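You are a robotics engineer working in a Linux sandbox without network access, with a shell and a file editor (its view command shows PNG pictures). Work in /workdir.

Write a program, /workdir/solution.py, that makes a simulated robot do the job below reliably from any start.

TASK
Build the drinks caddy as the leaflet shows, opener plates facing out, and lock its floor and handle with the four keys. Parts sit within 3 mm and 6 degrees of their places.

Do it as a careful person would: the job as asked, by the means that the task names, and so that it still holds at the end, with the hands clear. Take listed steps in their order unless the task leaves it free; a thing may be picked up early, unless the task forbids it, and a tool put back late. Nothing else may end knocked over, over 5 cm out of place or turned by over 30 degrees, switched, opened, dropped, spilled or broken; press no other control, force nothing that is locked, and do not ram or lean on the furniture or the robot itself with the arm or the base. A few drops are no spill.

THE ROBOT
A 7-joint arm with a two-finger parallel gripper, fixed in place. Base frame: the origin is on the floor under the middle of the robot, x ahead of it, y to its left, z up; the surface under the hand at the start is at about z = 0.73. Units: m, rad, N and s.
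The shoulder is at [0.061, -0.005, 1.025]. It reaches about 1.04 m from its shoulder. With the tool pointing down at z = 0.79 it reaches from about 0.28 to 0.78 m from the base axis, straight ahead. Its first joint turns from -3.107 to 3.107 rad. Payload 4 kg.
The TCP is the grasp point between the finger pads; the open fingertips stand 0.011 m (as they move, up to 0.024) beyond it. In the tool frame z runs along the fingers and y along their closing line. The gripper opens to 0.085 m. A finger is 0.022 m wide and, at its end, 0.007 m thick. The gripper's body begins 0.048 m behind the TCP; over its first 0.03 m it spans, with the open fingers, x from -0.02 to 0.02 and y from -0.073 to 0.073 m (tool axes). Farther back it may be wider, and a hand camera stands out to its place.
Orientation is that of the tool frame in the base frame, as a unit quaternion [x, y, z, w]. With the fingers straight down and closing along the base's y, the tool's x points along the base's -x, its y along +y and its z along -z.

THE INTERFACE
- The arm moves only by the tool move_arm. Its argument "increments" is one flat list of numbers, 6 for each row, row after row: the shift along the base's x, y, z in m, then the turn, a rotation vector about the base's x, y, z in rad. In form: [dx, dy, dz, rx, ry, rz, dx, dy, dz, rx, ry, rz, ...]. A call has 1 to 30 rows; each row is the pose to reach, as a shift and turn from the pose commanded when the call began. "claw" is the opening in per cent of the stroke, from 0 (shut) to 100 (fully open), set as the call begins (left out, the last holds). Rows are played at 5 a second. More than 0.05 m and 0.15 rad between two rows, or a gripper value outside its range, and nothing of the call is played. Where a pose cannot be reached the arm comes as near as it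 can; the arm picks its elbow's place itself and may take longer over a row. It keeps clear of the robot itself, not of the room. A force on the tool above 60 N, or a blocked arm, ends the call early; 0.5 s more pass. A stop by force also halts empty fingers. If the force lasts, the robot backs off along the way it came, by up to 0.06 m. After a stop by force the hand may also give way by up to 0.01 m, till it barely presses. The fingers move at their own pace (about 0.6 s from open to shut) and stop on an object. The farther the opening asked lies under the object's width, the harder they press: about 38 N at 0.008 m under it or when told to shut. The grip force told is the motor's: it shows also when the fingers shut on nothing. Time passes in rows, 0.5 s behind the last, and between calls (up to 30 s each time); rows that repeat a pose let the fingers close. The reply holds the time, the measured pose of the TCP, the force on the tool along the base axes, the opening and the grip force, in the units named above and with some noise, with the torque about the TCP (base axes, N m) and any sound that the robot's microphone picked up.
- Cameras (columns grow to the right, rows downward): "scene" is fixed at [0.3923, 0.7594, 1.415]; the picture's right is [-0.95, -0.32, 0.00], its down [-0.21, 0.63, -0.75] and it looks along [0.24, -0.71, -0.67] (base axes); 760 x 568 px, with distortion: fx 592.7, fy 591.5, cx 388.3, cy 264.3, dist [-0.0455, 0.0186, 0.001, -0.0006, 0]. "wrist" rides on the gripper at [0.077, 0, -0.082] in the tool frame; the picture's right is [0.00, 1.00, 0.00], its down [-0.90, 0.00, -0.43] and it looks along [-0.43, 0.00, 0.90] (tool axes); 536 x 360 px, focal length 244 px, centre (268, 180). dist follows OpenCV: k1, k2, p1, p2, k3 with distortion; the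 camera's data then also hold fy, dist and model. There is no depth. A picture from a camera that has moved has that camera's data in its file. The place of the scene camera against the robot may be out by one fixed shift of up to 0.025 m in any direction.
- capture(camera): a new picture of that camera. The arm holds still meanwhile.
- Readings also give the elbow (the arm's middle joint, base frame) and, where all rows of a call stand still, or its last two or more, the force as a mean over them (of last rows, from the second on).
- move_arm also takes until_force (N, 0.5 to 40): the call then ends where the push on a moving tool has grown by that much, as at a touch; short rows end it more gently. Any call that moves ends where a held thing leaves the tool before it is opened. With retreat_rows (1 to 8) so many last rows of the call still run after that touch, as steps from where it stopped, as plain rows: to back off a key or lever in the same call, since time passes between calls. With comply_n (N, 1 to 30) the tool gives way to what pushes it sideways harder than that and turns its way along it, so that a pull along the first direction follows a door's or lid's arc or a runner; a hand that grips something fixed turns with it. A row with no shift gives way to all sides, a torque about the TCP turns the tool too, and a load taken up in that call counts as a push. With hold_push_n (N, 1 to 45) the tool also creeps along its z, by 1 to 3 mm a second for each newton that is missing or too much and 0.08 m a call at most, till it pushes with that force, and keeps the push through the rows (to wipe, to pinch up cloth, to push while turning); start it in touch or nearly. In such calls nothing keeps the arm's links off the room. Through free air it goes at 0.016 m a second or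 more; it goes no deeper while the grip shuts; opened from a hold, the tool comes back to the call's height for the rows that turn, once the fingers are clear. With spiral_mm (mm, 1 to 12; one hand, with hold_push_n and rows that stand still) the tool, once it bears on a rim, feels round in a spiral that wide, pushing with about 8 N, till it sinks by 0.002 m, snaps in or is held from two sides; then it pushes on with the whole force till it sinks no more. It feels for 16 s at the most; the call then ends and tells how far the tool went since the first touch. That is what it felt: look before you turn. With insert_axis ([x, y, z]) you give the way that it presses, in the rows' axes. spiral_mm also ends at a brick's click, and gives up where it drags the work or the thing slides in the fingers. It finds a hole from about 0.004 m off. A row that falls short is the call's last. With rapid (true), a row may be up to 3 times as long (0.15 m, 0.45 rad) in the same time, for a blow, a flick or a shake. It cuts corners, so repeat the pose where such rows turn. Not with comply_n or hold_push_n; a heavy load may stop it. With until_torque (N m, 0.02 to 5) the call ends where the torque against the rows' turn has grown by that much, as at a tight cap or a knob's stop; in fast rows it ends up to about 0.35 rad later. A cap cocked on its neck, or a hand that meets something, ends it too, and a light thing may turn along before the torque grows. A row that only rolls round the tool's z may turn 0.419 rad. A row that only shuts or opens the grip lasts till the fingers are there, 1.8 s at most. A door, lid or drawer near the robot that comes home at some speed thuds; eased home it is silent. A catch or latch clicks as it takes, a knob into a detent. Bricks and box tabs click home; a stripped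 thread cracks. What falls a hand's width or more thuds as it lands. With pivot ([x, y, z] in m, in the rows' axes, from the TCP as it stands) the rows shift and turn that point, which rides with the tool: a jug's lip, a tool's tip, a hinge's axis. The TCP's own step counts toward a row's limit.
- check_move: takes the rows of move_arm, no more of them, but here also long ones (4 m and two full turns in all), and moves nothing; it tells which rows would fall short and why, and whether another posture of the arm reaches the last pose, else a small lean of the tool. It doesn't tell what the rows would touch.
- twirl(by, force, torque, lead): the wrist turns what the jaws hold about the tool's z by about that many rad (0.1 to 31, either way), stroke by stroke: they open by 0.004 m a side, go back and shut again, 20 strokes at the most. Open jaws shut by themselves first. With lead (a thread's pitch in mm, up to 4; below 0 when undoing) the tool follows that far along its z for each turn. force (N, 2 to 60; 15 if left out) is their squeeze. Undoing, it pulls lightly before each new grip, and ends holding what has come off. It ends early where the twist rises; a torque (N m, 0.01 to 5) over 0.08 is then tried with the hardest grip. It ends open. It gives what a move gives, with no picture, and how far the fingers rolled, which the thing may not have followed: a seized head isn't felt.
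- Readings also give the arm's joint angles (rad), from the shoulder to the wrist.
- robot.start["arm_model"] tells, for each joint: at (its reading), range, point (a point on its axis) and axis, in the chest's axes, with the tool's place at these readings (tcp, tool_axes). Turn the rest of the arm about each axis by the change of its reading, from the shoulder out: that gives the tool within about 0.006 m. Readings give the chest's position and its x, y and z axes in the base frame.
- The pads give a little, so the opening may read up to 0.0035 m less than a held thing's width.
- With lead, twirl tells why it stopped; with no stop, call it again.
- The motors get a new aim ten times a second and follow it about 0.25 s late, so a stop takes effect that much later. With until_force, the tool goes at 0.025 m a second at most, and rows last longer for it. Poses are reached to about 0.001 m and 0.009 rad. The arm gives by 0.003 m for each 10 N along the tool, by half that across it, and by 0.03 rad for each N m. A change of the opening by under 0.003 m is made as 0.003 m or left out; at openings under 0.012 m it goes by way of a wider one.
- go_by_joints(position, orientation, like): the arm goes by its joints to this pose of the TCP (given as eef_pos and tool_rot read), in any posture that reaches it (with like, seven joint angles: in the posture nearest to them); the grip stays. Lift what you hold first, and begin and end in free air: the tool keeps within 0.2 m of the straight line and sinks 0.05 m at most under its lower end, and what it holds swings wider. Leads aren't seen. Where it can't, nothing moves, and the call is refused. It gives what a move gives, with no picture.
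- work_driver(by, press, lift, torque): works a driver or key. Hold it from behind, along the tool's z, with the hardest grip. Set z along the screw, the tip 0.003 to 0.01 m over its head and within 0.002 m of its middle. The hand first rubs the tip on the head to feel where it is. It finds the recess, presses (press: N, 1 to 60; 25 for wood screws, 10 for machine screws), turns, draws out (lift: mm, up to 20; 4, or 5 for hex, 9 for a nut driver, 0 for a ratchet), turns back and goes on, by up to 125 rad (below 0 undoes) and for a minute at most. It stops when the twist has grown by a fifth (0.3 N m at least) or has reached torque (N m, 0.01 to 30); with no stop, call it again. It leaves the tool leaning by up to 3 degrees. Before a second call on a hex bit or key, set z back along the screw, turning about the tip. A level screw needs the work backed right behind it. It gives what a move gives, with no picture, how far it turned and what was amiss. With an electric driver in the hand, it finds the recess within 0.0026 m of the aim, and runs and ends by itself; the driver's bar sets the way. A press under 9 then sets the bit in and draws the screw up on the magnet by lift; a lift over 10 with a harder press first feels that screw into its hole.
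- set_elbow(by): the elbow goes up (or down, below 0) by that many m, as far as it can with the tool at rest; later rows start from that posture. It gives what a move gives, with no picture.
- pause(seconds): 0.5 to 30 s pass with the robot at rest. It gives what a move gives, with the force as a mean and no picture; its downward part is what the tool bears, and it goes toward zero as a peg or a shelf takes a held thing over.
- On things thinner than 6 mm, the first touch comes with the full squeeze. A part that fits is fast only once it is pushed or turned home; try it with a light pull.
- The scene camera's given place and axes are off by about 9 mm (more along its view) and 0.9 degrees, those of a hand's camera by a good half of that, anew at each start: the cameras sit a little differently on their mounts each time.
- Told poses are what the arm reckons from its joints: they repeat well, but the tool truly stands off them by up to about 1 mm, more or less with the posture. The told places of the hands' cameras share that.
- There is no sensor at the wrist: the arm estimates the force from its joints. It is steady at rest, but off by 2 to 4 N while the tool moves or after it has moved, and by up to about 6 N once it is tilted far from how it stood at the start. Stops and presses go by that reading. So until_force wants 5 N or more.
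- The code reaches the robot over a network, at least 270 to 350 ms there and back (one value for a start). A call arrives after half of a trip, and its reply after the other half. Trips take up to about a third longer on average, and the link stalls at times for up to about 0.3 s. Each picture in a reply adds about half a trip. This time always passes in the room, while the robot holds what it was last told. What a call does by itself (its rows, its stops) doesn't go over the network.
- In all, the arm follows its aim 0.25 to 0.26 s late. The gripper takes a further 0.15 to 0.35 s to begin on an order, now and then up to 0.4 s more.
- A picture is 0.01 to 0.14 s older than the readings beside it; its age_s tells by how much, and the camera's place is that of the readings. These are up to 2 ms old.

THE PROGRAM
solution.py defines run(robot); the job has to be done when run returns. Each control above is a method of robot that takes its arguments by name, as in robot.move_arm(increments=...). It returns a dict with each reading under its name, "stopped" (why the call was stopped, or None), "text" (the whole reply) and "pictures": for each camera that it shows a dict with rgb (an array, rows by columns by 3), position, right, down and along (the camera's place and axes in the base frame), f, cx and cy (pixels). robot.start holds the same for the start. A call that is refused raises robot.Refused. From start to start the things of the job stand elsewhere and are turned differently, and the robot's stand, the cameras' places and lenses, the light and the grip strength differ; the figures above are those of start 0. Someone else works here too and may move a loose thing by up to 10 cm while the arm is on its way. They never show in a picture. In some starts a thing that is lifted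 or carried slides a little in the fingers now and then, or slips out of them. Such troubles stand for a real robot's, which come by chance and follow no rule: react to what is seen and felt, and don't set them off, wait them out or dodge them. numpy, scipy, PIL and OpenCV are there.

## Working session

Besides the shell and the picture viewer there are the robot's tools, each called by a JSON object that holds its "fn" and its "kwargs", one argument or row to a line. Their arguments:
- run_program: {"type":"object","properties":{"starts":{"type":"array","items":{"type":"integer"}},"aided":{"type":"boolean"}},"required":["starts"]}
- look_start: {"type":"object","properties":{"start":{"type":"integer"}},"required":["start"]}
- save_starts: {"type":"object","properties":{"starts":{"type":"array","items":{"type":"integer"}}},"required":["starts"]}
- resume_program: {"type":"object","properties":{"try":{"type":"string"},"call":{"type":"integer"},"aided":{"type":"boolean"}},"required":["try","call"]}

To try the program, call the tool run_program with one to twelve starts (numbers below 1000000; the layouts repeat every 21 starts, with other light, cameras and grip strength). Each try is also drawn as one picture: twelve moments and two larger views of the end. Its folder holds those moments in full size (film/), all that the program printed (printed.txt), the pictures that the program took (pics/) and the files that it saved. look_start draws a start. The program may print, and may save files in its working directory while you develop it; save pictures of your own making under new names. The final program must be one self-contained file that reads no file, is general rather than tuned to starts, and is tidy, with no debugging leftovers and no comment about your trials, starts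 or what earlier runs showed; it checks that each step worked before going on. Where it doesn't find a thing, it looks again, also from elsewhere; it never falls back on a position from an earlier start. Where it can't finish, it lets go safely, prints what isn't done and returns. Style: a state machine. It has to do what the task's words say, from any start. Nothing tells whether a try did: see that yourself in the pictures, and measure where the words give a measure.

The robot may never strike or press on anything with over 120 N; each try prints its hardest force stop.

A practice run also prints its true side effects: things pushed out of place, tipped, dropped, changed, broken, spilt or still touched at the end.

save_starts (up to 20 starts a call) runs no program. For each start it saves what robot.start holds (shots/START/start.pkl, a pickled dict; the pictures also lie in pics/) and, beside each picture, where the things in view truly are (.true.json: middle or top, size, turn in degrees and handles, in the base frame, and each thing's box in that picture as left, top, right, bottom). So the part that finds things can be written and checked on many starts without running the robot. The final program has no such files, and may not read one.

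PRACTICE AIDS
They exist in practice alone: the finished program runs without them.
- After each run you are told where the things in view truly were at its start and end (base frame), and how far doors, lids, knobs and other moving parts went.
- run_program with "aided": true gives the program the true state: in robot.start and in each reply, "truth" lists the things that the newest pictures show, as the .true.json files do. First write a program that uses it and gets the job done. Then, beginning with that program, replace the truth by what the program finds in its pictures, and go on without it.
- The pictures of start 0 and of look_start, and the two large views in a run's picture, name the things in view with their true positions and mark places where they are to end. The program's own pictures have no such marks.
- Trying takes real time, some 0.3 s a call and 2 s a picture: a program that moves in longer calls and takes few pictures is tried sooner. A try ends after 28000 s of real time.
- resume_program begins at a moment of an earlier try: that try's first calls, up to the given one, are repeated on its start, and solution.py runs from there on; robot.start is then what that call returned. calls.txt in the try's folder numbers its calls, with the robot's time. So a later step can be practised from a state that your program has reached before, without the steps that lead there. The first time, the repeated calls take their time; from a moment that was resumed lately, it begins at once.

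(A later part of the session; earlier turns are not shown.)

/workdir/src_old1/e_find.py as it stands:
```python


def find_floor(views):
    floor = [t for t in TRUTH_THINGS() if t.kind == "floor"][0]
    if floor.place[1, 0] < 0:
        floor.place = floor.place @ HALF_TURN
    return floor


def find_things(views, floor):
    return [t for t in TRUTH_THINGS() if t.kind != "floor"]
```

```bash
cd /workdir; cat src/f_job.py
```

```text
# ---------------------------------------------------------------- the job

SURVEY = [(0.48, 0.15), (0.48, -0.17), (0.66, -0.17), (0.66, 0.15), (0.62, 0.45), (0.46, 0.47)]
ELSEWHERE = [[(0.42, 0.32), (0.42, 0.0), (0.45, -0.32), (0.6, -0.3), (0.58, 0.0), (0.56, 0.3), (0.5, 0.58)],
             [(0.38, 0.45), (0.38, 0.15), (0.38, -0.15), (0.57, -0.1), (0.72, 0.0), (0.7, 0.28), (0.56, 0.52)]]
SURVEY_OPENING = 30
UP = np.array([0.0, 0.0, 1.0])
LEADS = {"end": [(0, 0, 18)], "side": [(0, -75, 0), (0, 75, 0)], "cross divider": [(0, -72, 0), (0, 72, 0)],
         "handle": [(112, 0, 9)]}
NUDGES = [(0, 0), (0, 0), (-1.2, 0), (1.2, 0), (0, 1.2), (0, -1.2)]
MOST_SETBACKS, MOST_STATES = 10, 450


def overhead(x, y, height=1.15, bearing=0.0, tilt=25.5):
    """The tool's pose that puts the camera at a point; with the usual tilt it looks straight down."""
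    rotation = (spin(z=bearing) @ spin(y=-tilt))[:3, :3] @ DOWN
    return pose(np.array([x, y, height]) - rotation @ CAMERA_MOUNT[:3, 3], rotation)


class Job:
    """The state machine: each state does its work and returns the next one."""

    def __init__(self, robot):
        self.arm, self.bench = Arm(robot), Bench()
        self.errand, self.hold = None, None
        self.exit, self.tries, self.shifts = [], 0, 0
        self.views, self.searches, self.calibrated = [], 0, False
        self.last_trouble = "the job takes too long"

    # ------------------------------------------------------------ helpers

    def way(self):
        return [self.bench.seated(self.errand.seat, place) for place in self.errand.seat.way]

    def tool_for(self, place):
        return place @ inv(self.hold)

    def leads(self):
        """The points of the held part that enter first, in the tool's frame."""
        return apply(self.hold, np.array(LEADS.get(self.errand.part.kind, [(0, 0, 0)])) * MM)

    def pads(self):
        """The middle of the finger pads, in the tool's frame."""
        return shift(z=finger_swing(self.errand.grip.width)[1] - 10)

    def present_grip(self):
        grip = copy(self.errand.grip)
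        grip.tool = inv(self.hold)
        return grip

    def retry(self, reason):
        self.tries += 1
        print("!! retry", reason)
        if self.tries >= len(NUDGES):
            raise Trouble(reason)

    def route(self, target, opening=None):
        part = [self.errand.part] if self.hold is not None else []
        bodies = [bare_hand(round(self.arm.opening if part else opening))]
        bodies += [Solids([Thing(t.kind, self.hold)]) for t in part]
        space = Space(self.bench.others(*part), [t for t in self.bench.built if t not in part])
        return space.route(bodies, self.arm.tool, target, sum(40 if t.kind == "end" else 25 for t in part))

    def follow(self, corners, opening=None):
        """Goes through the corners of a route, with the held part or with the fingers at `opening`."""
        self.exit = []
        for corner in corners:
            if max(apart(self.arm.tool, corner)) > 1:
                self.exit = [self.arm.tool]
                self.arm.travel(corner, 0.045 if self.hold is None else 0.03)
                self.exit = []
            if self.hold is not None:
                self.check_hold()
            elif abs(self.arm.opening - opening) > 2:
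                self.arm.set_opening(opening)

    def bring(self, place):
        """Carries the held part to a place, and looks at it before the way down."""
        self.follow(self.route(self.tool_for(place))[:-1])
        self.refit_hold(self.arm.look())
        self.follow(self.route(self.tool_for(place)))

    def look_from(self, tool):
        """A picture from a pose, or from as far above it as the hand and what it holds need."""
        held = [Thing(self.errand.part.kind, self.hold)] if self.hold is not None else []
        space = Space([t for t in self.bench.things if not held or t is not self.errand.part])
        for height in range(0, 200, 20):
            target = drawn_in(raised(tool, height))
            if min(space.gap(solids, target) for solids in [bare_hand(SURVEY_OPENING)] + [Solids([t]) for t in held]) >= Space.FAR:
                break
        self.follow(self.route(target, SURVEY_OPENING), SURVEY_OPENING)
        return self.arm.look(held)

    def look_over(self, spots, height=1.15, bearing=0, tilt=25.5):
        """Adds pictures from above some spots; a spot that the arm cannot get to is left out."""
        for x, y in spots:
            try:
                self.views.append(self.look_from(overhead(x, y, height, bearing, tilt)))
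            except Trouble:
                if np.linalg.norm(self.arm.force) > 15 or (self.hold is not None and not self.holding()):
                    raise

    def holding(self):
        return -4.5 < self.arm.opening - self.errand.grip.width < 2.5

    def check_hold(self):
        self.errand.part.place = self.arm.tool @ self.hold
        if not self.holding():
            raise Trouble(f"the {self.errand.part.kind} is not in the fingers")

    def close(self):
        """Grasps the part; the fingers centre it, and leave it as it stood between them otherwise."""
        grip = self.errand.grip
        resting = inv(self.arm.tool) @ self.errand.part.place
        self.arm.set_opening(0)
        self.hold = from_step(to_step(resting @ grip.tool) * (1, 0, 1, 0, 1, 0)) @ inv(grip.tool)
        self.check_hold()

    def let_go(self):
        self.arm.set_opening(self.errand.grip.loose)
        self.hold = None
        self.exit = [raised(self.arm.aim, self.errand.grip.approach)]

    def withdraw(self, back=None):
        """Opens the fingers and takes them off the part."""
        if self.hold is not None:
            self.let_go()
        self.exit = self.exit if back is None else [back]
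        self.arm.move(self.exit[0], 0.012)
        self.exit = []

    def touch_down(self, height):
        """Lowers the held part onto the table, which levels it, and opens the fingers a little."""
        part = self.errand.part
        self.exit = [self.arm.aim]
        if not self.arm.feel(-UP, [height - 4, height + 14], [4, 0.6], 7):
            raise Trouble(f"the {part.kind} does not meet the table")
        self.check_hold()
        if part.place[2, 3] - settled(part)[2, 3] > 9 * MM:
            raise Trouble(f"the {part.kind} meets something above the table")
        self.let_go()
        part.place = settled(part)

    def regrip(self, view):
        """Takes the part anew where it stands between the fingers."""
        part, grip = self.errand.part, self.errand.grip
        self.refit(view, [part])
        if max(apart(self.arm.tool, part.place @ grip.tool)) > 3:
            self.arm.move(part.place @ grip.tool, 0.008)
        self.close()

    def slide(self, places, pace):
        """Slides the held part over the table through some places, `pace` millimetres at a time."""
        places = [levelled(p) for p in [self.errand.part.place] + places]
        tool = inv(places[0]) @ raised(self.arm.aim, 0.2)
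        if not self.arm.play([p @ tool for a, b in zip(places, places[1:]) for p in between(a, b, pace * MM, 0.7 * pace * DEG)]):
            raise Trouble(f"the {self.errand.part.kind} does not slide")
        self.check_hold()

    def refit(self, view, things, shifts=(0,), yaws=(0,)):
        """Corrects the place of things that move as one; they may have slid by `shifts` along their x, or turned."""
        fit = fit_on_table([view], things, self.bench.others(*things), [(x, 0, 0, 0, 0, yaw) for x in shifts for yaw in yaws])
        if fit.score < 0.55:
            raise Trouble(f"the {things[0].kind} is not where it was")
        fit.adopt()
        return fit

    def refit_caddy(self, view, shifts=(0,)):
        return self.refit(view, [t for t in self.bench.built if t is not self.errand.part], shifts)

    def refit_hold(self, view):
        """The part is taken to sit as it did, unless the picture shows that it has slid between the pads."""
        part = self.errand.part
        part.place = view.tool @ self.hold
        others = Solids(self.bench.others(part))
        down = view.tool[:3, :3].T @ -UP
        frame = view.tool @ self.pads() @ spin(y=np.arctan2(down[0], down[2]) / DEG)
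        fit = Fit([view], [part], others, frame, [0.1, 0.15, 0.1, 0.1, 0.08, 0.1])
        seeds = [(0, 0)] + [(z, a) for z in range(-8, 41, 8) for a in (0, -10, 10, -20, 20, -30, 30)] * bool(fit.score < 0.7)
        slid = max((Fit([view], [part], others, frame, [0.7, 0.15, 4, 0.1, 4, 0.1], {0: 2, 2: 5, 4: 6}, (0, 0, z, 0, a, 0))
                    for z, a in seeds), key=lambda f: f.score - np.abs(f.offset) @ (0.002, 0, 0.001, 0, 0.004, 0))
        print("    slid?", round(fit.score, 2), round(slid.score, 2), slid.offset)
        if slid.score > fit.score + (0.05 if abs(slid.offset[4]) > 3 else 0.15):
            fit = slid
        part.place = fit.moved()[0].place
        self.hold = inv(view.tool) @ part.place
        return fit

    def refit_hole(self, view, shifts):
        """Places the caddy by the end that the handle is to pass; returns how far (mm) that end's hole leans away."""
        seat, part = self.errand.seat, self.errand.part
        run = self.bench.frame @ seat.mirror
        ends = sorted(self.bench.fitted("end"), key=lambda t: (inv(run) @ t.place)[0, 3])
        end = ends[seat.manner == "push"]
        foot = pose(end.place[:3, 3], run[:3, :3])
        fit = max((Fit([view], [end], Solids(self.bench.others(end)), foot, [2, 2, 0.3, 0.05, 3, 1.5], search, (x, 0, 0, 0, 0, 0))
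                   for x in shifts for search in (None, {0: 5, 1: 3, 4: 5})), key=lambda f: f.score - 0.003 * abs(f.offset[0]))
        print("    hole", round(fit.score, 2), fit.count, fit.offset)
        if fit.score < 0.5:
            raise Trouble("the caddy is not where it was")
        move = foot @ from_step(fit.offset * Fit.UNIT * (1, 1, 0, 0, 0, 1)) @ inv(foot)
        for thing in self.bench.built:
            if thing is not part:
                thing.place = move @ thing.place
        return (SILL + 9) * np.sin(fit.offset[4] * DEG)

    def sight(self, shifts=(0,)):
        """Measures the held part and its seat in one picture."""
        view = self.arm.look()
        self.refit_hold(view)
        if self.errand.part.kind == "handle":
            return self.refit_hole(view, shifts)
        self.refit_caddy(view)
        riders = self.bench.riders()
        if riders:
            fit = Fit([view], riders, Solids(self.bench.others(*riders)), self.bench.frame, [3, 0.2, 0.2, 0.03, 0.03, 0.03], {0: 5})
            print("    riders", round(fit.score, 2), fit.count, fit.offset)
            if fit.score > 0.65:
                fit.adopt()
        return 0.0

    def shortfall(self, lean=0.0):
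        """How far (mm) the handle still has to go through a hole that leans away."""
        return -(inv(self.way()[-1]) @ self.errand.part.place)[0, 3] / MM + lean

    def advance(self, rows, origin, force):
        """Takes the tool from `origin` through some rows of the part's way in; returns False if it was stopped."""
        frame = self.way()[-2]
        steps = [shift(depth, a, b) if self.errand.part.kind == "handle" else shift(a, b, -depth) @ spin(x=pitch)
                 for depth, a, b, pitch in rows]
        free = self.arm.play([frame @ step @ inv(frame) @ origin for step in steps], until_force=force)
        self.check_hold()
        return free

    def hold_serves(self):
        """Whether the part can be put in as it sits in the fingers."""
        part, grip = self.errand.part, self.errand.grip
        slip = np.abs(to_step(inv(self.pads()) @ self.hold @ grip.tool @ self.pads())) / Fit.UNIT
        space = Space(self.bench.others(part), [t for t in self.bench.built if t is not part])
        return slip.max() < (3 if part.kind == "key" else 7) and put_margin(space, part.kind, self.way(), self.present_grip()) > 2

    def is_seated(self, view):
        """Whether a picture shows the part at home; if it shows it a little off, the part's place is taken from it."""
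        part, seat = self.errand.part, self.errand.seat
        with suppress(Trouble):
            self.refit_caddy(view)
        part.place = self.bench.seated(seat, seat.home)
        others = Solids(self.bench.others(part))
        snug = Fit([view], [part], others, part.place, [0.7, 0.7, 0.5, 0.3, 0.3, 0.3])
        free = max((Fit([view], [part], others, part.place, [2, 2, 3, 1, 1, 1], {0: 5, 1: 5, 2: 8}, (0, 0, z, 0, 0, 0))
                    for z in (0, 12, 24)), key=lambda fit: fit.score - 0.002 * abs(fit.offset[2]))
        print("    seated", round(snug.score, 2), round(free.score, 2), free.count, free.offset.round(1))
        if snug.score > max(0.65, free.score - 0.15) or (free.score > 0.65 and np.abs(free.offset[:3]).max() < 5):
            return True
        if free.score > 0.65:
            part.place = free.moved()[0].place
        return False

    def entered(self, depth):
        """Whether the held part's leading points have come that far along their way in."""
        start, home = self.way()[-2:]
        run = (home[:3, 3] - start[:3, 3]) / np.linalg.norm(home[:3, 3] - start[:3, 3])
        gone = (apply(self.arm.tool, self.leads()) - apply(self.tool_for(start), self.leads())) @ run / MM
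        print("    gone", gone, "of", round(depth, 1))
        return gone.min() > depth

    # ------------------------------------------------------------ states

    def begin(self):
        self.arm.move(raised(self.arm.tool, max(1.04 - self.arm.tool[2, 3], 0) / MM))
        self.arm.swing_to(overhead(*SURVEY[0]))
        return self.search

    def search(self):
        """Looks the table over, from other spots each time that something stays unseen."""
        self.look_over(([SURVEY] + ELSEWHERE)[self.searches % 3])
        self.searches += 1
        return self.list_things if self.bench.built else self.meet_floor

    def meet_floor(self):
        """Finds the floor, and calibrates the hand camera on it."""
        floor = find_floor(self.views)
        for bearing, tilt in ((70, 20), (-70, 10)):
            self.look_over([floor.place[:2, 3] - (0.03, 0)], 1.12, bearing, tilt)
        if calibrate(self.views, floor, []) < 0.6:
            self.arm.lens.mount, self.arm.lens.zoom = np.eye(4), 1.0
            raise Trouble("the floor is not clearly to be seen")
        self.bench.things, self.bench.built = [floor], [floor]
        return self.list_things

    def list_things(self):
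        """Finds every part; one that has fallen or was moved is looked at again from near by."""
        bench, held = self.bench, [self.errand.part] if self.hold is not None else []
        doubtful = [t for t in take_stock(bench, self.views, held) if self.calibrated or nearest_rest(t)[0]]
        for thing in doubtful:
            for bearing in (-50, 50):
                self.look_over([thing.place[:2, 3] - 0.04 * turn([0, 0, bearing * DEG])[:2, 0]], 0.95, bearing, 15)
        if doubtful:
            bench.things = bench.others(*doubtful)
            take_stock(bench, self.views, held)
        if not self.calibrated:
            self.look_over([bench.frame[:2, 3] + (0.03, 0)], 0.95, 0, 10)
            calibrate(self.views, bench.built[0], bench.others(*bench.built))
            centre_fingers(self.views)
            self.calibrated = True
        self.views, self.searches = [], 0
        return self.reseat if held else self.choose

    def choose(self):
        if not self.bench.steps:
            return self.inspect
        if self.bench.steps[0][0].manner == "centre":
            return self.gauge
        self.errand = self.bench.next_errand()
        return self.approach

    def approach(self):
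        part, grip, flip = self.errand.part, self.errand.grip, self.errand.flip
        part.place = part.place @ flip
        self.follow(self.route(raised(part.place @ grip.tool, grip.approach), grip.wide), grip.wide)
        view = self.arm.look()
        if self.errand.seat.manner == "push":
            self.refit_caddy(view)
        self.refit(view, self.bench.built if self.errand.seat.manner == "centre" else [part],
                   yaws=(0, -10, 10) if part.kind == "key" else (0,))
        self.arm.settle(raised(part.place @ grip.tool, grip.approach))
        return self.take

    def take(self):
        part, manner = self.errand.part, self.errand.seat.manner
        self.exit, self.tries = [self.arm.aim], 0
        if self.arm.feel(-UP, [self.errand.grip.approach], [5], 12):
            raise Trouble(f"the fingers met something at the {part.kind}")
        way = self.way()
        self.close()
        if manner == "drag":
            self.slide(way[-1:], 5)
            return self.leave
        if manner == "slide" and max(apart(part.place, way[-1])) < 36:
            return self.slide_end
        return {"push": self.align, "centre": self.centre_handle}.get(manner, self.lift)

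    def lift(self):
        self.arm.move(raised(self.arm.aim, 35), 0.012)
        self.check_hold()
        return self.carry

    def carry(self):
        self.bring(self.way()[0])
        return {"park": self.park, "slide": self.stand_end}.get(self.errand.seat.manner, self.align)

    def park(self):
        self.refit_hold(self.arm.look())
        self.arm.settle(self.tool_for(self.way()[0]))
        self.touch_down(32)
        self.errand.part.parkings += 1
        return self.leave

    def leave(self):
        """Lets go of a part that stands on the table, and sees that it stays there."""
        part = self.errand.part
        self.withdraw()
        part.place = settled(part)
        self.refit(self.arm.look(), [part])
        return self.choose

    def reseat(self):
        """Stands a part that sits badly in the fingers on the table, and takes it anew."""
        if self.errand.seat.manner == "park":
            return self.set_down
        spot = self.bench.resting_spot(self.errand.part, 0, [self.present_grip(), self.errand.grip])
        self.bring(raised(spot, 32))
        self.touch_down(32)
        self.regrip(self.arm.look())
        return self.lift

    def set_down(self):
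        """Puts the held part down at the nearest spot with room."""
        part = self.errand.part
        self.bring(raised(self.bench.resting_spot(part, nearest_rest(part)[0], [self.present_grip()]), 32))
        self.touch_down(32)
        return self.leave

    def stand_end(self):
        """Stands the end on the table before its tenon and takes it anew, so that it is truly upright."""
        self.sight()
        self.arm.settle(self.tool_for(self.way()[0]), self.leads().mean(0))
        self.touch_down(32)
        view = self.arm.look()
        self.refit_caddy(view)
        self.regrip(view)
        return self.hook_end

    def hook_end(self):
        """Lays one wall of the mortise against the tenon and swings the other wall round its corner."""
        seat, before = self.errand.seat, self.bench.frame
        self.exit = [self.arm.aim, raised(self.arm.aim, 35)]
        moves = [(117, 3.5, 9), (107.3, 3.5, 9), (107.3, -1.5, 9), (105, -2.3, 0), (98, -1.6, -0.7)]
        self.slide([before @ seat.mirror @ end_askew(seat.hand, *move) for move in moves], 1.5)
        self.refit_caddy(self.arm.look(), (0, -10 * seat.mirror[0, 0]))
        if abs((inv(before) @ self.bench.frame)[0, 3]) < 4 * MM:
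            return self.slide_end
        self.retry(f"the {seat.name} does not go on its tenon")
        self.slide([self.errand.part.place @ shift(10)], 2)
        return self.hook_end

    def slide_end(self):
        self.slide([self.bench.frame @ self.errand.seat.home @ shift(x) for x in (26, -5)], 3)
        return self.release

    def align(self):
        self.sight()
        if self.errand.seat.manner != "push" and not self.hold_serves():
            self.retry(f"the {self.errand.part.kind} keeps sliding in the fingers")
            return self.reseat
        a, b = NUDGES[self.tries]
        nudge = shift(0, b, a) if self.errand.part.kind == "handle" else shift(a, b, 0)
        self.exit = [self.arm.aim]
        for _ in range(3):
            target, lead = self.tool_for(self.way()[1] @ nudge), self.leads().mean(0)
            error = np.linalg.norm(apply(target, lead) - apply(self.arm.tool, lead)) / MM
            self.arm.settle(target, lead)
            if error < 2 or self.errand.seat.manner == "drop":
                break
            self.sight()
        return self.enter_hole if self.errand.part.kind == "handle" else self.insert

    def enter_hole(self):
        """Feels for the hole with the handle's tip; an end that leans away shows that the tip is blocked."""
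        entry = self.arm.aim
        self.exit = [entry] + self.exit
        before = self.shortfall()
        self.advance(straight(0, 4, 1) + creeping(4, 14, 2.2 if self.tries else 1.5) + creeping(14, 18), entry, 10)
        lean = self.sight((0, 6))
        depth = before - self.shortfall(lean) - 4
        print("    gone", round(depth, 1), "lean", round(lean, 1))
        if depth > 6:
            return self.thread if self.errand.seat.manner == "thread" else self.push_through
        self.retry(f"the {self.errand.seat.name} does not go in")
        self.arm.move(entry, 0.005)
        return self.align

    def thread(self):
        """Slides the handle nose down, so that it cannot bind, until it balances in the first end."""
        stroke, before = self.shortfall(), self.bench.frame
        while stroke > 2 and apart(before, self.bench.frame)[0] < 25:
            self.advance(straight(0, min(stroke, 25), 2), self.arm.aim, 12)
            stroke = self.shortfall(self.sight((0, 8, 16, 24)))
            print("    short", round(stroke, 1))
            left = self.shortfall()
            self.arm.settle(self.tool_for(self.way()[-1] @ shift(-left)), apply(self.hold, (left * MM, 0, 9 * MM)))
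        if stroke > 2:
            raise Trouble("the handle binds in the first end")
        self.arm.move(self.tool_for(raised(self.bench.frame @ self.errand.seat.home, 0.5)), 0.002)
        return self.release

    def push_through(self):
        self.advance(creeping(0, self.shortfall()), self.arm.aim, 12)
        self.withdraw()
        self.bench.steps.pop(0)
        return self.choose

    def gauge(self):
        """Measures from above how evenly the handle stands out of the ends."""
        bench = self.bench
        view = self.look_from(overhead(*bench.frame[:2, 3], 1.14, heading(bench.frame) / DEG - 90))
        riders = bench.riders()
        self.refit(view, [t for t in bench.built if t not in riders], np.linspace(-24, 24, 7))
        self.refit(view, riders, np.linspace(-24, 24, 7))
        offset = (inv(bench.frame) @ bench.fitted("handle")[0].place)[0, 3] / MM
        print("    short", round(offset, 1))
        if abs(offset) < (1.2 if self.shifts < 3 else 2.5):
            self.shifts = 0
            bench.steps.pop(0)
            return self.choose
        self.shifts += 1
        if self.shifts > 6:
            raise Trouble("the handle does not come to the middle")
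        self.errand = bench.next_errand()
        return self.approach

    def centre_handle(self):
        rows = [(x, y, z + 0.6, 0) for x, y, z, _ in creeping(0, self.shortfall())]
        self.advance(rows + [(rows[-1][0], 0, 0, 0)], self.arm.aim, 12)
        self.withdraw()
        return self.choose

    def insert(self):
        """Goes in slowly, swaying at each mouth, and sees after each that the part has passed it."""
        seat, kind = self.errand.seat, self.errand.part.kind
        start, home = self.way()[-2:]
        length = apart(start, home)[0]
        clear, depth, passed = self.arm.aim, 0.0, True
        self.exit = [clear] + self.exit
        if seat.manner == "press":
            self.advance([(0, -x, 0, 0) for x in range(1, 5)], clear, 15)
        entry = self.arm.aim
        for rows in seat.stages if kind != "key" or self.tries else []:
            passed, depth = self.advance(rows, entry, 15), rows[-1][0]
            if passed and kind != "key" and seat.manner != "drop":
                self.refit_hold(self.arm.look())
                passed = self.entered(depth - 3.5)
            if not passed:
                break
        if passed:
            if seat.manner != "drop":
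                rows = straight(0, 10, 1.5) if depth == 0 else []
                self.advance(rows + straight(max(depth, 10), length - 4, 5) + straight(length - 4, length + 3, 1.5), entry, 15)
            if self.entered(length - 3.5):
                return self.release
        self.retry(f"the {seat.name} does not go in")
        self.arm.move(entry, 0.008)
        self.arm.move(clear)
        return self.align

    def release(self):
        part, seat = self.errand.part, self.errand.seat
        self.withdraw(self.tool_for(self.way()[0]) if part.kind == "key" else None)
        part.place = self.bench.seated(seat, seat.home)
        return self.check

    def check(self):
        """Sees that the part has stayed in its seat, if need be from above too."""
        view = self.arm.look()
        if not self.is_seated(view) and not self.is_seated(self.look_from(overhead(*self.bench.frame[:2, 3], 1.1, 40))):
            raise Trouble(f"the {self.errand.seat.name} is not in its place")
        if self.errand.part not in self.bench.built:
            self.bench.built.append(self.errand.part)
        self.bench.steps.pop(0)
        return self.choose

    def inspect(self):
        """Looks at the finished caddy from both ends; the hand stays high above it."""
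        bench = self.bench
        self.look_over([apply(bench.frame, (x, 0, 0))[:2] for x in (-0.17, 0.17)], 1.14)
        amiss = [t.kind for t in bench.built
                 if Fit(self.views, [t], Solids(bench.others(t)), t.place, [2, 2, 1.5, 1, 1, 2], {0: 3, 1: 3}).score < 0.4]
        print(f"Not sure of the {', '.join(amiss)}." if amiss else "Done: the caddy is built and locked.")

    def recover(self):
        """Backs out into free air, to look the table over again."""
        if self.hold is not None:
            self.arm.set_opening(0)
            if not self.holding():
                self.bench.things = [t for t in self.bench.things if t is not self.errand.part or t in self.bench.built]
                self.let_go()
            elif self.errand.seat.manner in ("push", "centre", "drag") or self.errand.part.place[2, 3] < TABLE + 2 * MM:
                self.let_go()
        exits, self.exit = self.exit, []
        for place in exits:
            self.arm.play(glide(self.arm.aim, place, 0.01, 0.05))
        return self.search

    def give_up(self):
        """Puts down what the hand holds, draws back, and tells what is left."""
        for action in (self.recover, self.set_down, self.recover):
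            with suppress(Trouble, self.arm.robot.Refused):
                if self.hold is not None or action != self.set_down:
                    action()
        with suppress(Trouble, self.arm.robot.Refused):
            if self.hold is not None:
                self.arm.feel(-UP, [400], [4], 7)
                self.withdraw()
            self.arm.move(drawn_in(raised(self.arm.aim, max(1.04 - self.arm.aim[2, 3], 0) / MM)))
        left = ", ".join(seats[0].name for seats in self.bench.steps if seats[0].manner != "centre")
        print(f"Not done, because {self.last_trouble}. Still to be put in: {left or 'nothing'}.")


def run(robot):
    job = Job(robot)
    state, setbacks = job.begin, 0
    for _ in range(MOST_STATES):
        try:
            state = state()
        except (Trouble, robot.Refused) as trouble:
            setbacks += 1
            job.last_trouble = trouble
            state = job.recover
        if state is None:
            return
        if setbacks > MOST_SETBACKS:
            break
    job.give_up()
```

```bash
cd /workdir; cat src/e_find.py
```

```text
# ---------------------------------------------------------------- finding things

CELL = 2 * MM
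CORNER, CELLS = np.array([0.2, -0.55]), (420, 660)
STOCK = {"leaflet": 1, "rack": 2, "end": 2, "side": 2, "cross divider": 1, "short divider": 1, "handle": 1, "key block": 1, "key": 4}
FIXTURES = ("leaflet", "rack", "key block")
SURE = 0.55


def ramp(value, low, high):
    return np.clip((value - low) / (high - low), 0, 1)


def tones(rgb):
    """Warmth (red against blue), ruddiness (red and blue against green) and brightness of colours."""
    return np.log(rgb + 6) @ np.array([[1, 1, 1 / 3], [0, -2, 1 / 3], [-1, 1, 1 / 3]], np.float32)


def silhouette(view, clouds, grow):
    """The pixels that some convex clouds of points cover, and those within `grow` of them."""
    mask = np.zeros(view.rgb.shape[:2], np.uint8)
    for points in clouds:
        points = points[apply(inv(view.camera), points)[:, 2] > 4 * MM]
        if len(points) > 2:
            cv2.fillConvexPoly(mask, cv2.convexHull(np.rint(view.project(points)).astype(np.int32)), 1)
    return cv2.dilate(mask, np.ones((2 * grow + 1,) * 2, np.uint8)) > 0


@lru_cache(maxsize=None)
def stencil(kind, rest, height, yaw):
    """Weights that favour a thing's section at some height, and an empty ring around it."""
    solids = Solids([Thing(kind, spin(z=yaw) @ RESTS[kind][rest])])
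    half = int(np.abs(solids.cloud[:, :2]).max() / CELL) + 9
    grid = np.mgrid[-half:half + 1, -half:half + 1].transpose(1, 2, 0) * CELL
    points = np.dstack([grid, np.full(grid.shape[:2], height)])
    outside = np.min([(points @ planes[:, :3].T - planes[:, 3]).max(2) for planes in solids.planes], 0) / MM
    inner = ramp(outside, 0.5, -1.5) * (outside > -25)
    ring = ramp(cv2.distanceTransform((outside > 0).astype(np.uint8), cv2.DIST_L2, 5), 1, 2.5) * (outside < 12)
    return (inner / inner.sum() - ring / ring.sum()).astype(np.float32)


class Survey:
    """Pictures from several places. A thing's section at some height must have its colour in all of them."""

    def __init__(self, views):
        self.views = views
        self.clear = [~silhouette(view, view.blinds.points, 7) for view in views]
        colours = [tones(view.rgb) for view in views]
        ground = np.vstack([view.read(view.project(self._near_ground(view))[None], colour)[0] for view, colour in zip(views, colours)])
        table = np.median(ground, 0)
        for width in (0.15, 0.08, 0.04, 0.03):
            table = np.median(ground[np.abs(ground - table)[:, :2].max(1) < width], 0)
        self.tones = [colour - table.astype(np.float32) for colour in colours]

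    def _near_ground(self, view):
        points = np.mgrid[0.36:0.7:0.01, -0.15:0.45:0.01, TABLE:TABLE:1j].reshape(3, -1).T
        return np.vstack([points[view.sees(points)], view.camera[:3, 3] + view.camera[:3, 2]])

    def likeness(self, kind):
        """For each picture, how well each pixel's colour suits a kind of thing."""
        maps = []
        for view, tone in zip(self.views, self.tones):
            warmth, ruddiness, brightness = np.moveaxis(tone, 2, 0)
            warm, pale = ramp(warmth, 0.07, 0.2), np.maximum(ramp(brightness, 0.22, 0.34), ramp(view.rgb[..., 1], 228, 244))
            if kind == "table":
                maps.append(ramp(np.abs(tone[..., :2]).max(2), 0.1, 0.05) * ramp(np.abs(brightness), 0.55, 0.4))
            elif kind == "leaflet":
                maps.append(np.maximum(np.maximum(pale, ramp(brightness, 0.1, 0.25) * ramp(warmth, 0.02, 0.07)), warm / 2))
            elif kind in ("key", "cross divider"):
                maps.append(warm * ramp(ruddiness, -0.07, -0.01) * (1 - pale))
            else:
                maps.append(np.maximum(warm, pale))
        return maps

    def open_pixels(self, things):
        clouds = Solids(things).points
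        return [clear & ~silhouette(view, clouds, 2) for view, clear in zip(self.views, self.clear)]

    def layers(self, images, height):
        """The pictures laid on a level plane; what they do not show is NaN."""
        corners = np.array([(0, 0), (0, 100), (100, 100), (100, 0)], np.float32) + 200
        points = np.c_[CORNER + corners[:, ::-1] * CELL, np.full(4, TABLE + height)]
        out = []
        for view, image in zip(self.views, images):
            local = apply(inv(view.camera), points)
            focal = view.focal * view.lens.zoom
            plane = np.linalg.lstsq(np.c_[corners, np.ones(4)], np.c_[local[:, :2] * focal + local[:, 2:] * view.centre, local[:, 2]], rcond=None)[0].T
            layer = cv2.warpPerspective(image, plane, CELLS[::-1], flags=cv2.INTER_LINEAR | cv2.WARP_INVERSE_MAP, borderValue=np.nan)
            rows, columns = np.ogrid[:CELLS[0], :CELLS[1]]
            out.append(np.where(plane[2, 0] * columns + plane[2, 1] * rows + plane[2, 2] > 0.02, layer, np.nan))
        return np.array(out)

    def candidates(self, kind, rest, known, count, base=0.0):
        """The best places for a thing, each with the share of its section that the pictures bear out."""
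        images = [np.where(free, like, np.nan).astype(np.float32) for like, free in zip(self.likeness(kind), self.open_pixels(known))]
        top = apply(RESTS[kind][rest], body(kind).cloud)[:, 2].max()
        heights = np.array([0.35, 0.85] if top > 0.03 else [0.75]) * top
        hulls = []
        for height in heights:
            layers = self.layers(images, base + height)
            seen = np.isfinite(layers).sum(0)
            hulls.append((np.where(seen, np.fmin.reduce(layers), 0) * np.minimum(0.5 + 0.2 * seen, 1)).astype(np.float32))
        yaws = np.arange(0, 360 if rest else 180, 15 if kind == "key" else 5)
        scores = np.array([sum(cv2.filter2D(hull, -1, stencil(kind, rest, height, yaw)) for hull, height in zip(hulls, heights))
                           for yaw in yaws]) / len(heights)
        best, found = scores.max(0), []
        for _ in range(count):
            cell = np.unravel_index(best.argmax(), best.shape)
            place = on_table(*(CORNER + np.array(cell) * CELL), yaws[scores[:, cell[0], cell[1]].argmax()] * DEG)
            found.append((best[cell], pose((0, 0, base)) @ place @ RESTS[kind][rest]))
            cv2.circle(best, (int(cell[1]), int(cell[0])), 8, -1.0, -1)
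        return found

    def outline(self, group, seeds, known):
        """The place, near one of some seeds, at which a tall group of things covers the most pixels of its colour."""
        gains = [cv2.resize((free * np.interp(like, (0, 0.5, 1), (-2, 0, 1))).astype(np.float32), None, fx=1 / 3, fy=1 / 3, interpolation=cv2.INTER_AREA)
                 for like, free in zip(self.likeness(group[0].kind), self.open_pixels(known))]
        corners = [points[ConvexHull(points).vertices] for points in Solids(group).points]
        cloud, cuts = np.vstack(corners), np.cumsum([len(c) for c in corners])[:-1]

        def gain(place):
            total, points = 0.0, apply(place, cloud)
            for view, image in zip(self.views, gains):
                mask = np.zeros(image.shape, np.uint8)
                for pixels in np.split(np.clip((view.project(points) - 1) * 16 / 3, -1e5, 1e5).astype(np.int32), cuts):
                    cv2.fillConvexPoly(mask, cv2.convexHull(pixels), 1, shift=4)
                total += np.vdot(image, mask)
            return total

        def climb(place, sizes):
            best = gain(place)
            for size in sizes:
                for step in [shift(size), shift(-size), shift(0, size), shift(0, -size), spin(z=size / 2), spin(z=-size / 2)]:
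                    while (value := gain(place @ step)) > best:
                        best, place = value, place @ step
            return best, place

        tries = [climb(seed, (24, 12, 12)) for seed in sorted(seeds, key=gain)[-6:]]
        return climb(max(tries, key=lambda t: t[0])[1], (6, 6, 3, 3, 1.5))[1]

    def agreement(self, thing, others):
        """How much better a thing's colour fills its outline than the ring around that."""
        sums = np.array([[1.4, 2.0], [0.0, 2.0]])
        clouds = Solids([thing]).points
        for view, like, free in zip(self.views, self.likeness(thing.kind), self.open_pixels(self.rivals(thing.kind, others))):
            inner = silhouette(view, clouds, 0) & free
            ring = silhouette(view, clouds, 5) & ~silhouette(view, clouds, 2) & free
            sums += [[like[part].sum(), part.sum()] for part in (inner, ring)]
        return sums[0, 0] / sums[0, 1] - sums[1, 0] / sums[1, 1]

    @staticmethod
    def rivals(kind, things):
        """The things whose colour could be taken for that of a kind."""
        return [t for t in things if kind != "key" or t.kind not in ("floor", "handle")]

    def rate(self, thing, others, yaws=(0,)):
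        """Fits a thing where it rests; returns how sure it is, from 0 to 1."""
        fit = fit_on_table(self.views, [thing], others, [(0, 0, 0, 0, 0, yaw) for yaw in yaws])
        fit.adopt()
        return (fit.score + self.agreement(thing, others)) / 2

    def tone_at(self, points, others):
        """The median tone at some points, in the pictures that show them."""
        solids = Solids(others)
        seen = [view.read(view.project(points)[None], tone)[0][view.sees(points, solids)] for view, tone in zip(self.views, self.tones)]
        return np.median(np.vstack(seen + [np.array([[0.6, -0.1, 0.0]])]), 0)

    def find_part(self, kind, known):
        """A part in a rack, in any pose on the table, or on top of something flat."""
        rivals, best = self.rivals(kind, known), (0.0, None)
        slot = RACK_SLOTS.get(kind.split()[-1])
        places = [(0.0, t.place @ slot) for t in known if t.kind == "rack" and slot is not None]
        for base in (0, 24 * MM):
            for rest in range(len(RESTS[kind])):
                places += [(0.04 * (rest > 0), p) for score, p in self.candidates(kind, rest, rivals, 2, base) if score > 0.35]
            for doubt, place in places:
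                thing = Thing(kind, place)
                rating = self.rate(thing, known, (0, -14, 14) if kind == "key" else (0,)) - doubt
                print("      try", kind, round(rating, 2), place[:3, 3], place[2, :3])
                best = max(best, (rating, thing), key=lambda b: b[0])
            if best[0] > SURE:
                return [best[1]]
            places = []
        return []

    def find_leaflet(self, known):
        seeds = [on_table(x, y, 0) for x in np.arange(0.5, 1, 0.05) for y in np.arange(-0.3, 0.61, 0.1)]
        leaflet = Thing("leaflet", np.eye(4))
        leaflet.place = self.outline([leaflet], seeds, known)
        return [leaflet] if self.rate(leaflet, known) > SURE - 0.15 else []

    def find_rack(self, known):
        """A full rack; its divider is told by colour, and the end's outer face by the grey opener plate."""
        seeds = [levelled(p) @ spin(z=yaw) @ shift(52) for _, p in self.candidates("end", 0, known, 5, 8 * MM) for yaw in range(0, 360, 30)]
        group = [Thing(kind, RACK_SLOTS[kind.split()[-1]]) for kind in ("end", "side", "short divider")] + [Thing("rack", np.eye(4))]
        place = self.outline(group, seeds, known)
        group = [Thing(t.kind, place @ t.place) for t in group]
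        fit = fit_on_table(self.views, group, known)
        fit.adopt()
        end, _, divider, _ = group
        face = np.mgrid[0:0:1j, -55:56:10, 30:45:7].reshape(3, -1).T * MM
        if self.tone_at(apply(divider.place, face), known + group[:2])[1] > 0.08:
            group[2] = Thing("cross divider", divider.place)
        plate = np.mgrid[11.5:11.5:1j, -12:13:4, 120:147:4].reshape(3, -1).T * MM
        outer, inner = (self.tone_at(apply(end.place @ flip, plate), known + group)[0] for flip in (np.eye(4), HALF_TURN))
        print("      plate", round(outer, 2), round(inner, 2))
        if inner < min(outer, 0.6) - 0.25:
            end.place = end.place @ HALF_TURN
        return group if fit.score > SURE else []

    def find_caddy(self, built, known):
        """Moves the caddy's parts to where the pictures show them; returns whether they do."""
        if fit_on_table(self.views, built, known).score < SURE:
            if len(built) == 1:
                place = self.candidates("floor", 0, known, 1)[0][1]
                place = min((place, place @ HALF_TURN), key=lambda p: apart(p, built[0].place)[1])
            else:
                seeds = [built[0].place @ shift(x, y) for x in range(-100, 101, 25) for y in range(-100, 101, 25)]
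                place = self.outline([Thing(t.kind, inv(built[0].place) @ t.place) for t in built], seeds, known)
            move = place @ inv(built[0].place)
        else:
            move = np.eye(4)
        fit = fit_on_table(self.views, [Thing(t.kind, move @ t.place) for t in built], known)
        fit.adopt()
        if fit.score > SURE:
            for thing, moved in zip(built, fit.things):
                thing.place = moved.place
        return fit.score > SURE

    def ground(self, things):
        """The table top between the things on it, as far as the pictures show nothing else there."""
        images = [np.where(free, like, np.nan).astype(np.float32) for like, free in zip(self.likeness("table"), self.open_pixels(things))]
        layers = self.layers(images, 0.0)
        grey = (np.nansum(layers, 0) >= 0.5 * np.isfinite(layers).sum(0)).astype(np.uint8)
        points = Solids([t for t in things if t.kind != "leaflet"]).cloud[:, :2]
        front = [t.place[:2, 3] for t in things if t.kind == "leaflet"]
        return Ground(cv2.medianBlur(grey, 9), points.min(0), np.vstack([points] + front).max(0))


class Ground:
    """Where things may be put down."""

    def __init__(self, cells, low, high):
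        self.cells, self.low, self.high = cells, np.maximum(low, CORNER), np.minimum(high, CORNER + np.subtract(CELLS, 1) * CELL)
        self.spots = np.mgrid[low[0]:high[0]:0.02, low[1]:high[1]:0.02].reshape(2, -1).T

    def bare(self, kind, place):
        points = apply(place, body(kind).cloud)[:, :2]
        inside = (points > self.low).all() and (points < self.high).all()
        return inside and self.cells[tuple(np.rint((points - CORNER) / CELL).astype(int).T)].all()


def find_floor(views):
    """The floor, with its x toward the robot's left."""
    score, place = Survey(views).candidates("floor", 0, [], 1)[0]
    if score < 0.74:
        raise Trouble("the floor is not to be seen")
    return Thing("floor", place)


def take_stock(bench, views, held):
    """Sees that each loose thing is in its place and searches for those that are not; returns the things found anew."""
    survey = Survey(views)
    loose = [t for t in bench.things if t not in bench.built + held]
    if not survey.find_caddy(bench.built, [t for t in loose if t.kind in FIXTURES]):
        raise Trouble("the caddy is not to be seen")
    known = list(bench.built)
    for thing in loose:
        trial = Thing(thing.kind, thing.place)
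        if survey.rate(trial, bench.others(thing, *held)) > SURE:
            thing.place = trial.place
        elif thing.kind not in FIXTURES:
            continue
        known.append(thing)
    before, missing = len(known), []
    for kind, count in STOCK.items():
        while sum(t.kind == kind for t in known + held) < count:
            finder = {"leaflet": survey.find_leaflet, "rack": survey.find_rack}.get(kind, partial(survey.find_part, kind))
            found = finder(known)
            if not found:
                missing.append(kind)
                break
            known += found
    bench.things = known + held
    if missing:
        raise Trouble(f"the {missing[0]} is not to be seen")
    bench.ground = bench.ground or survey.ground(known)
    return known[before:]
```

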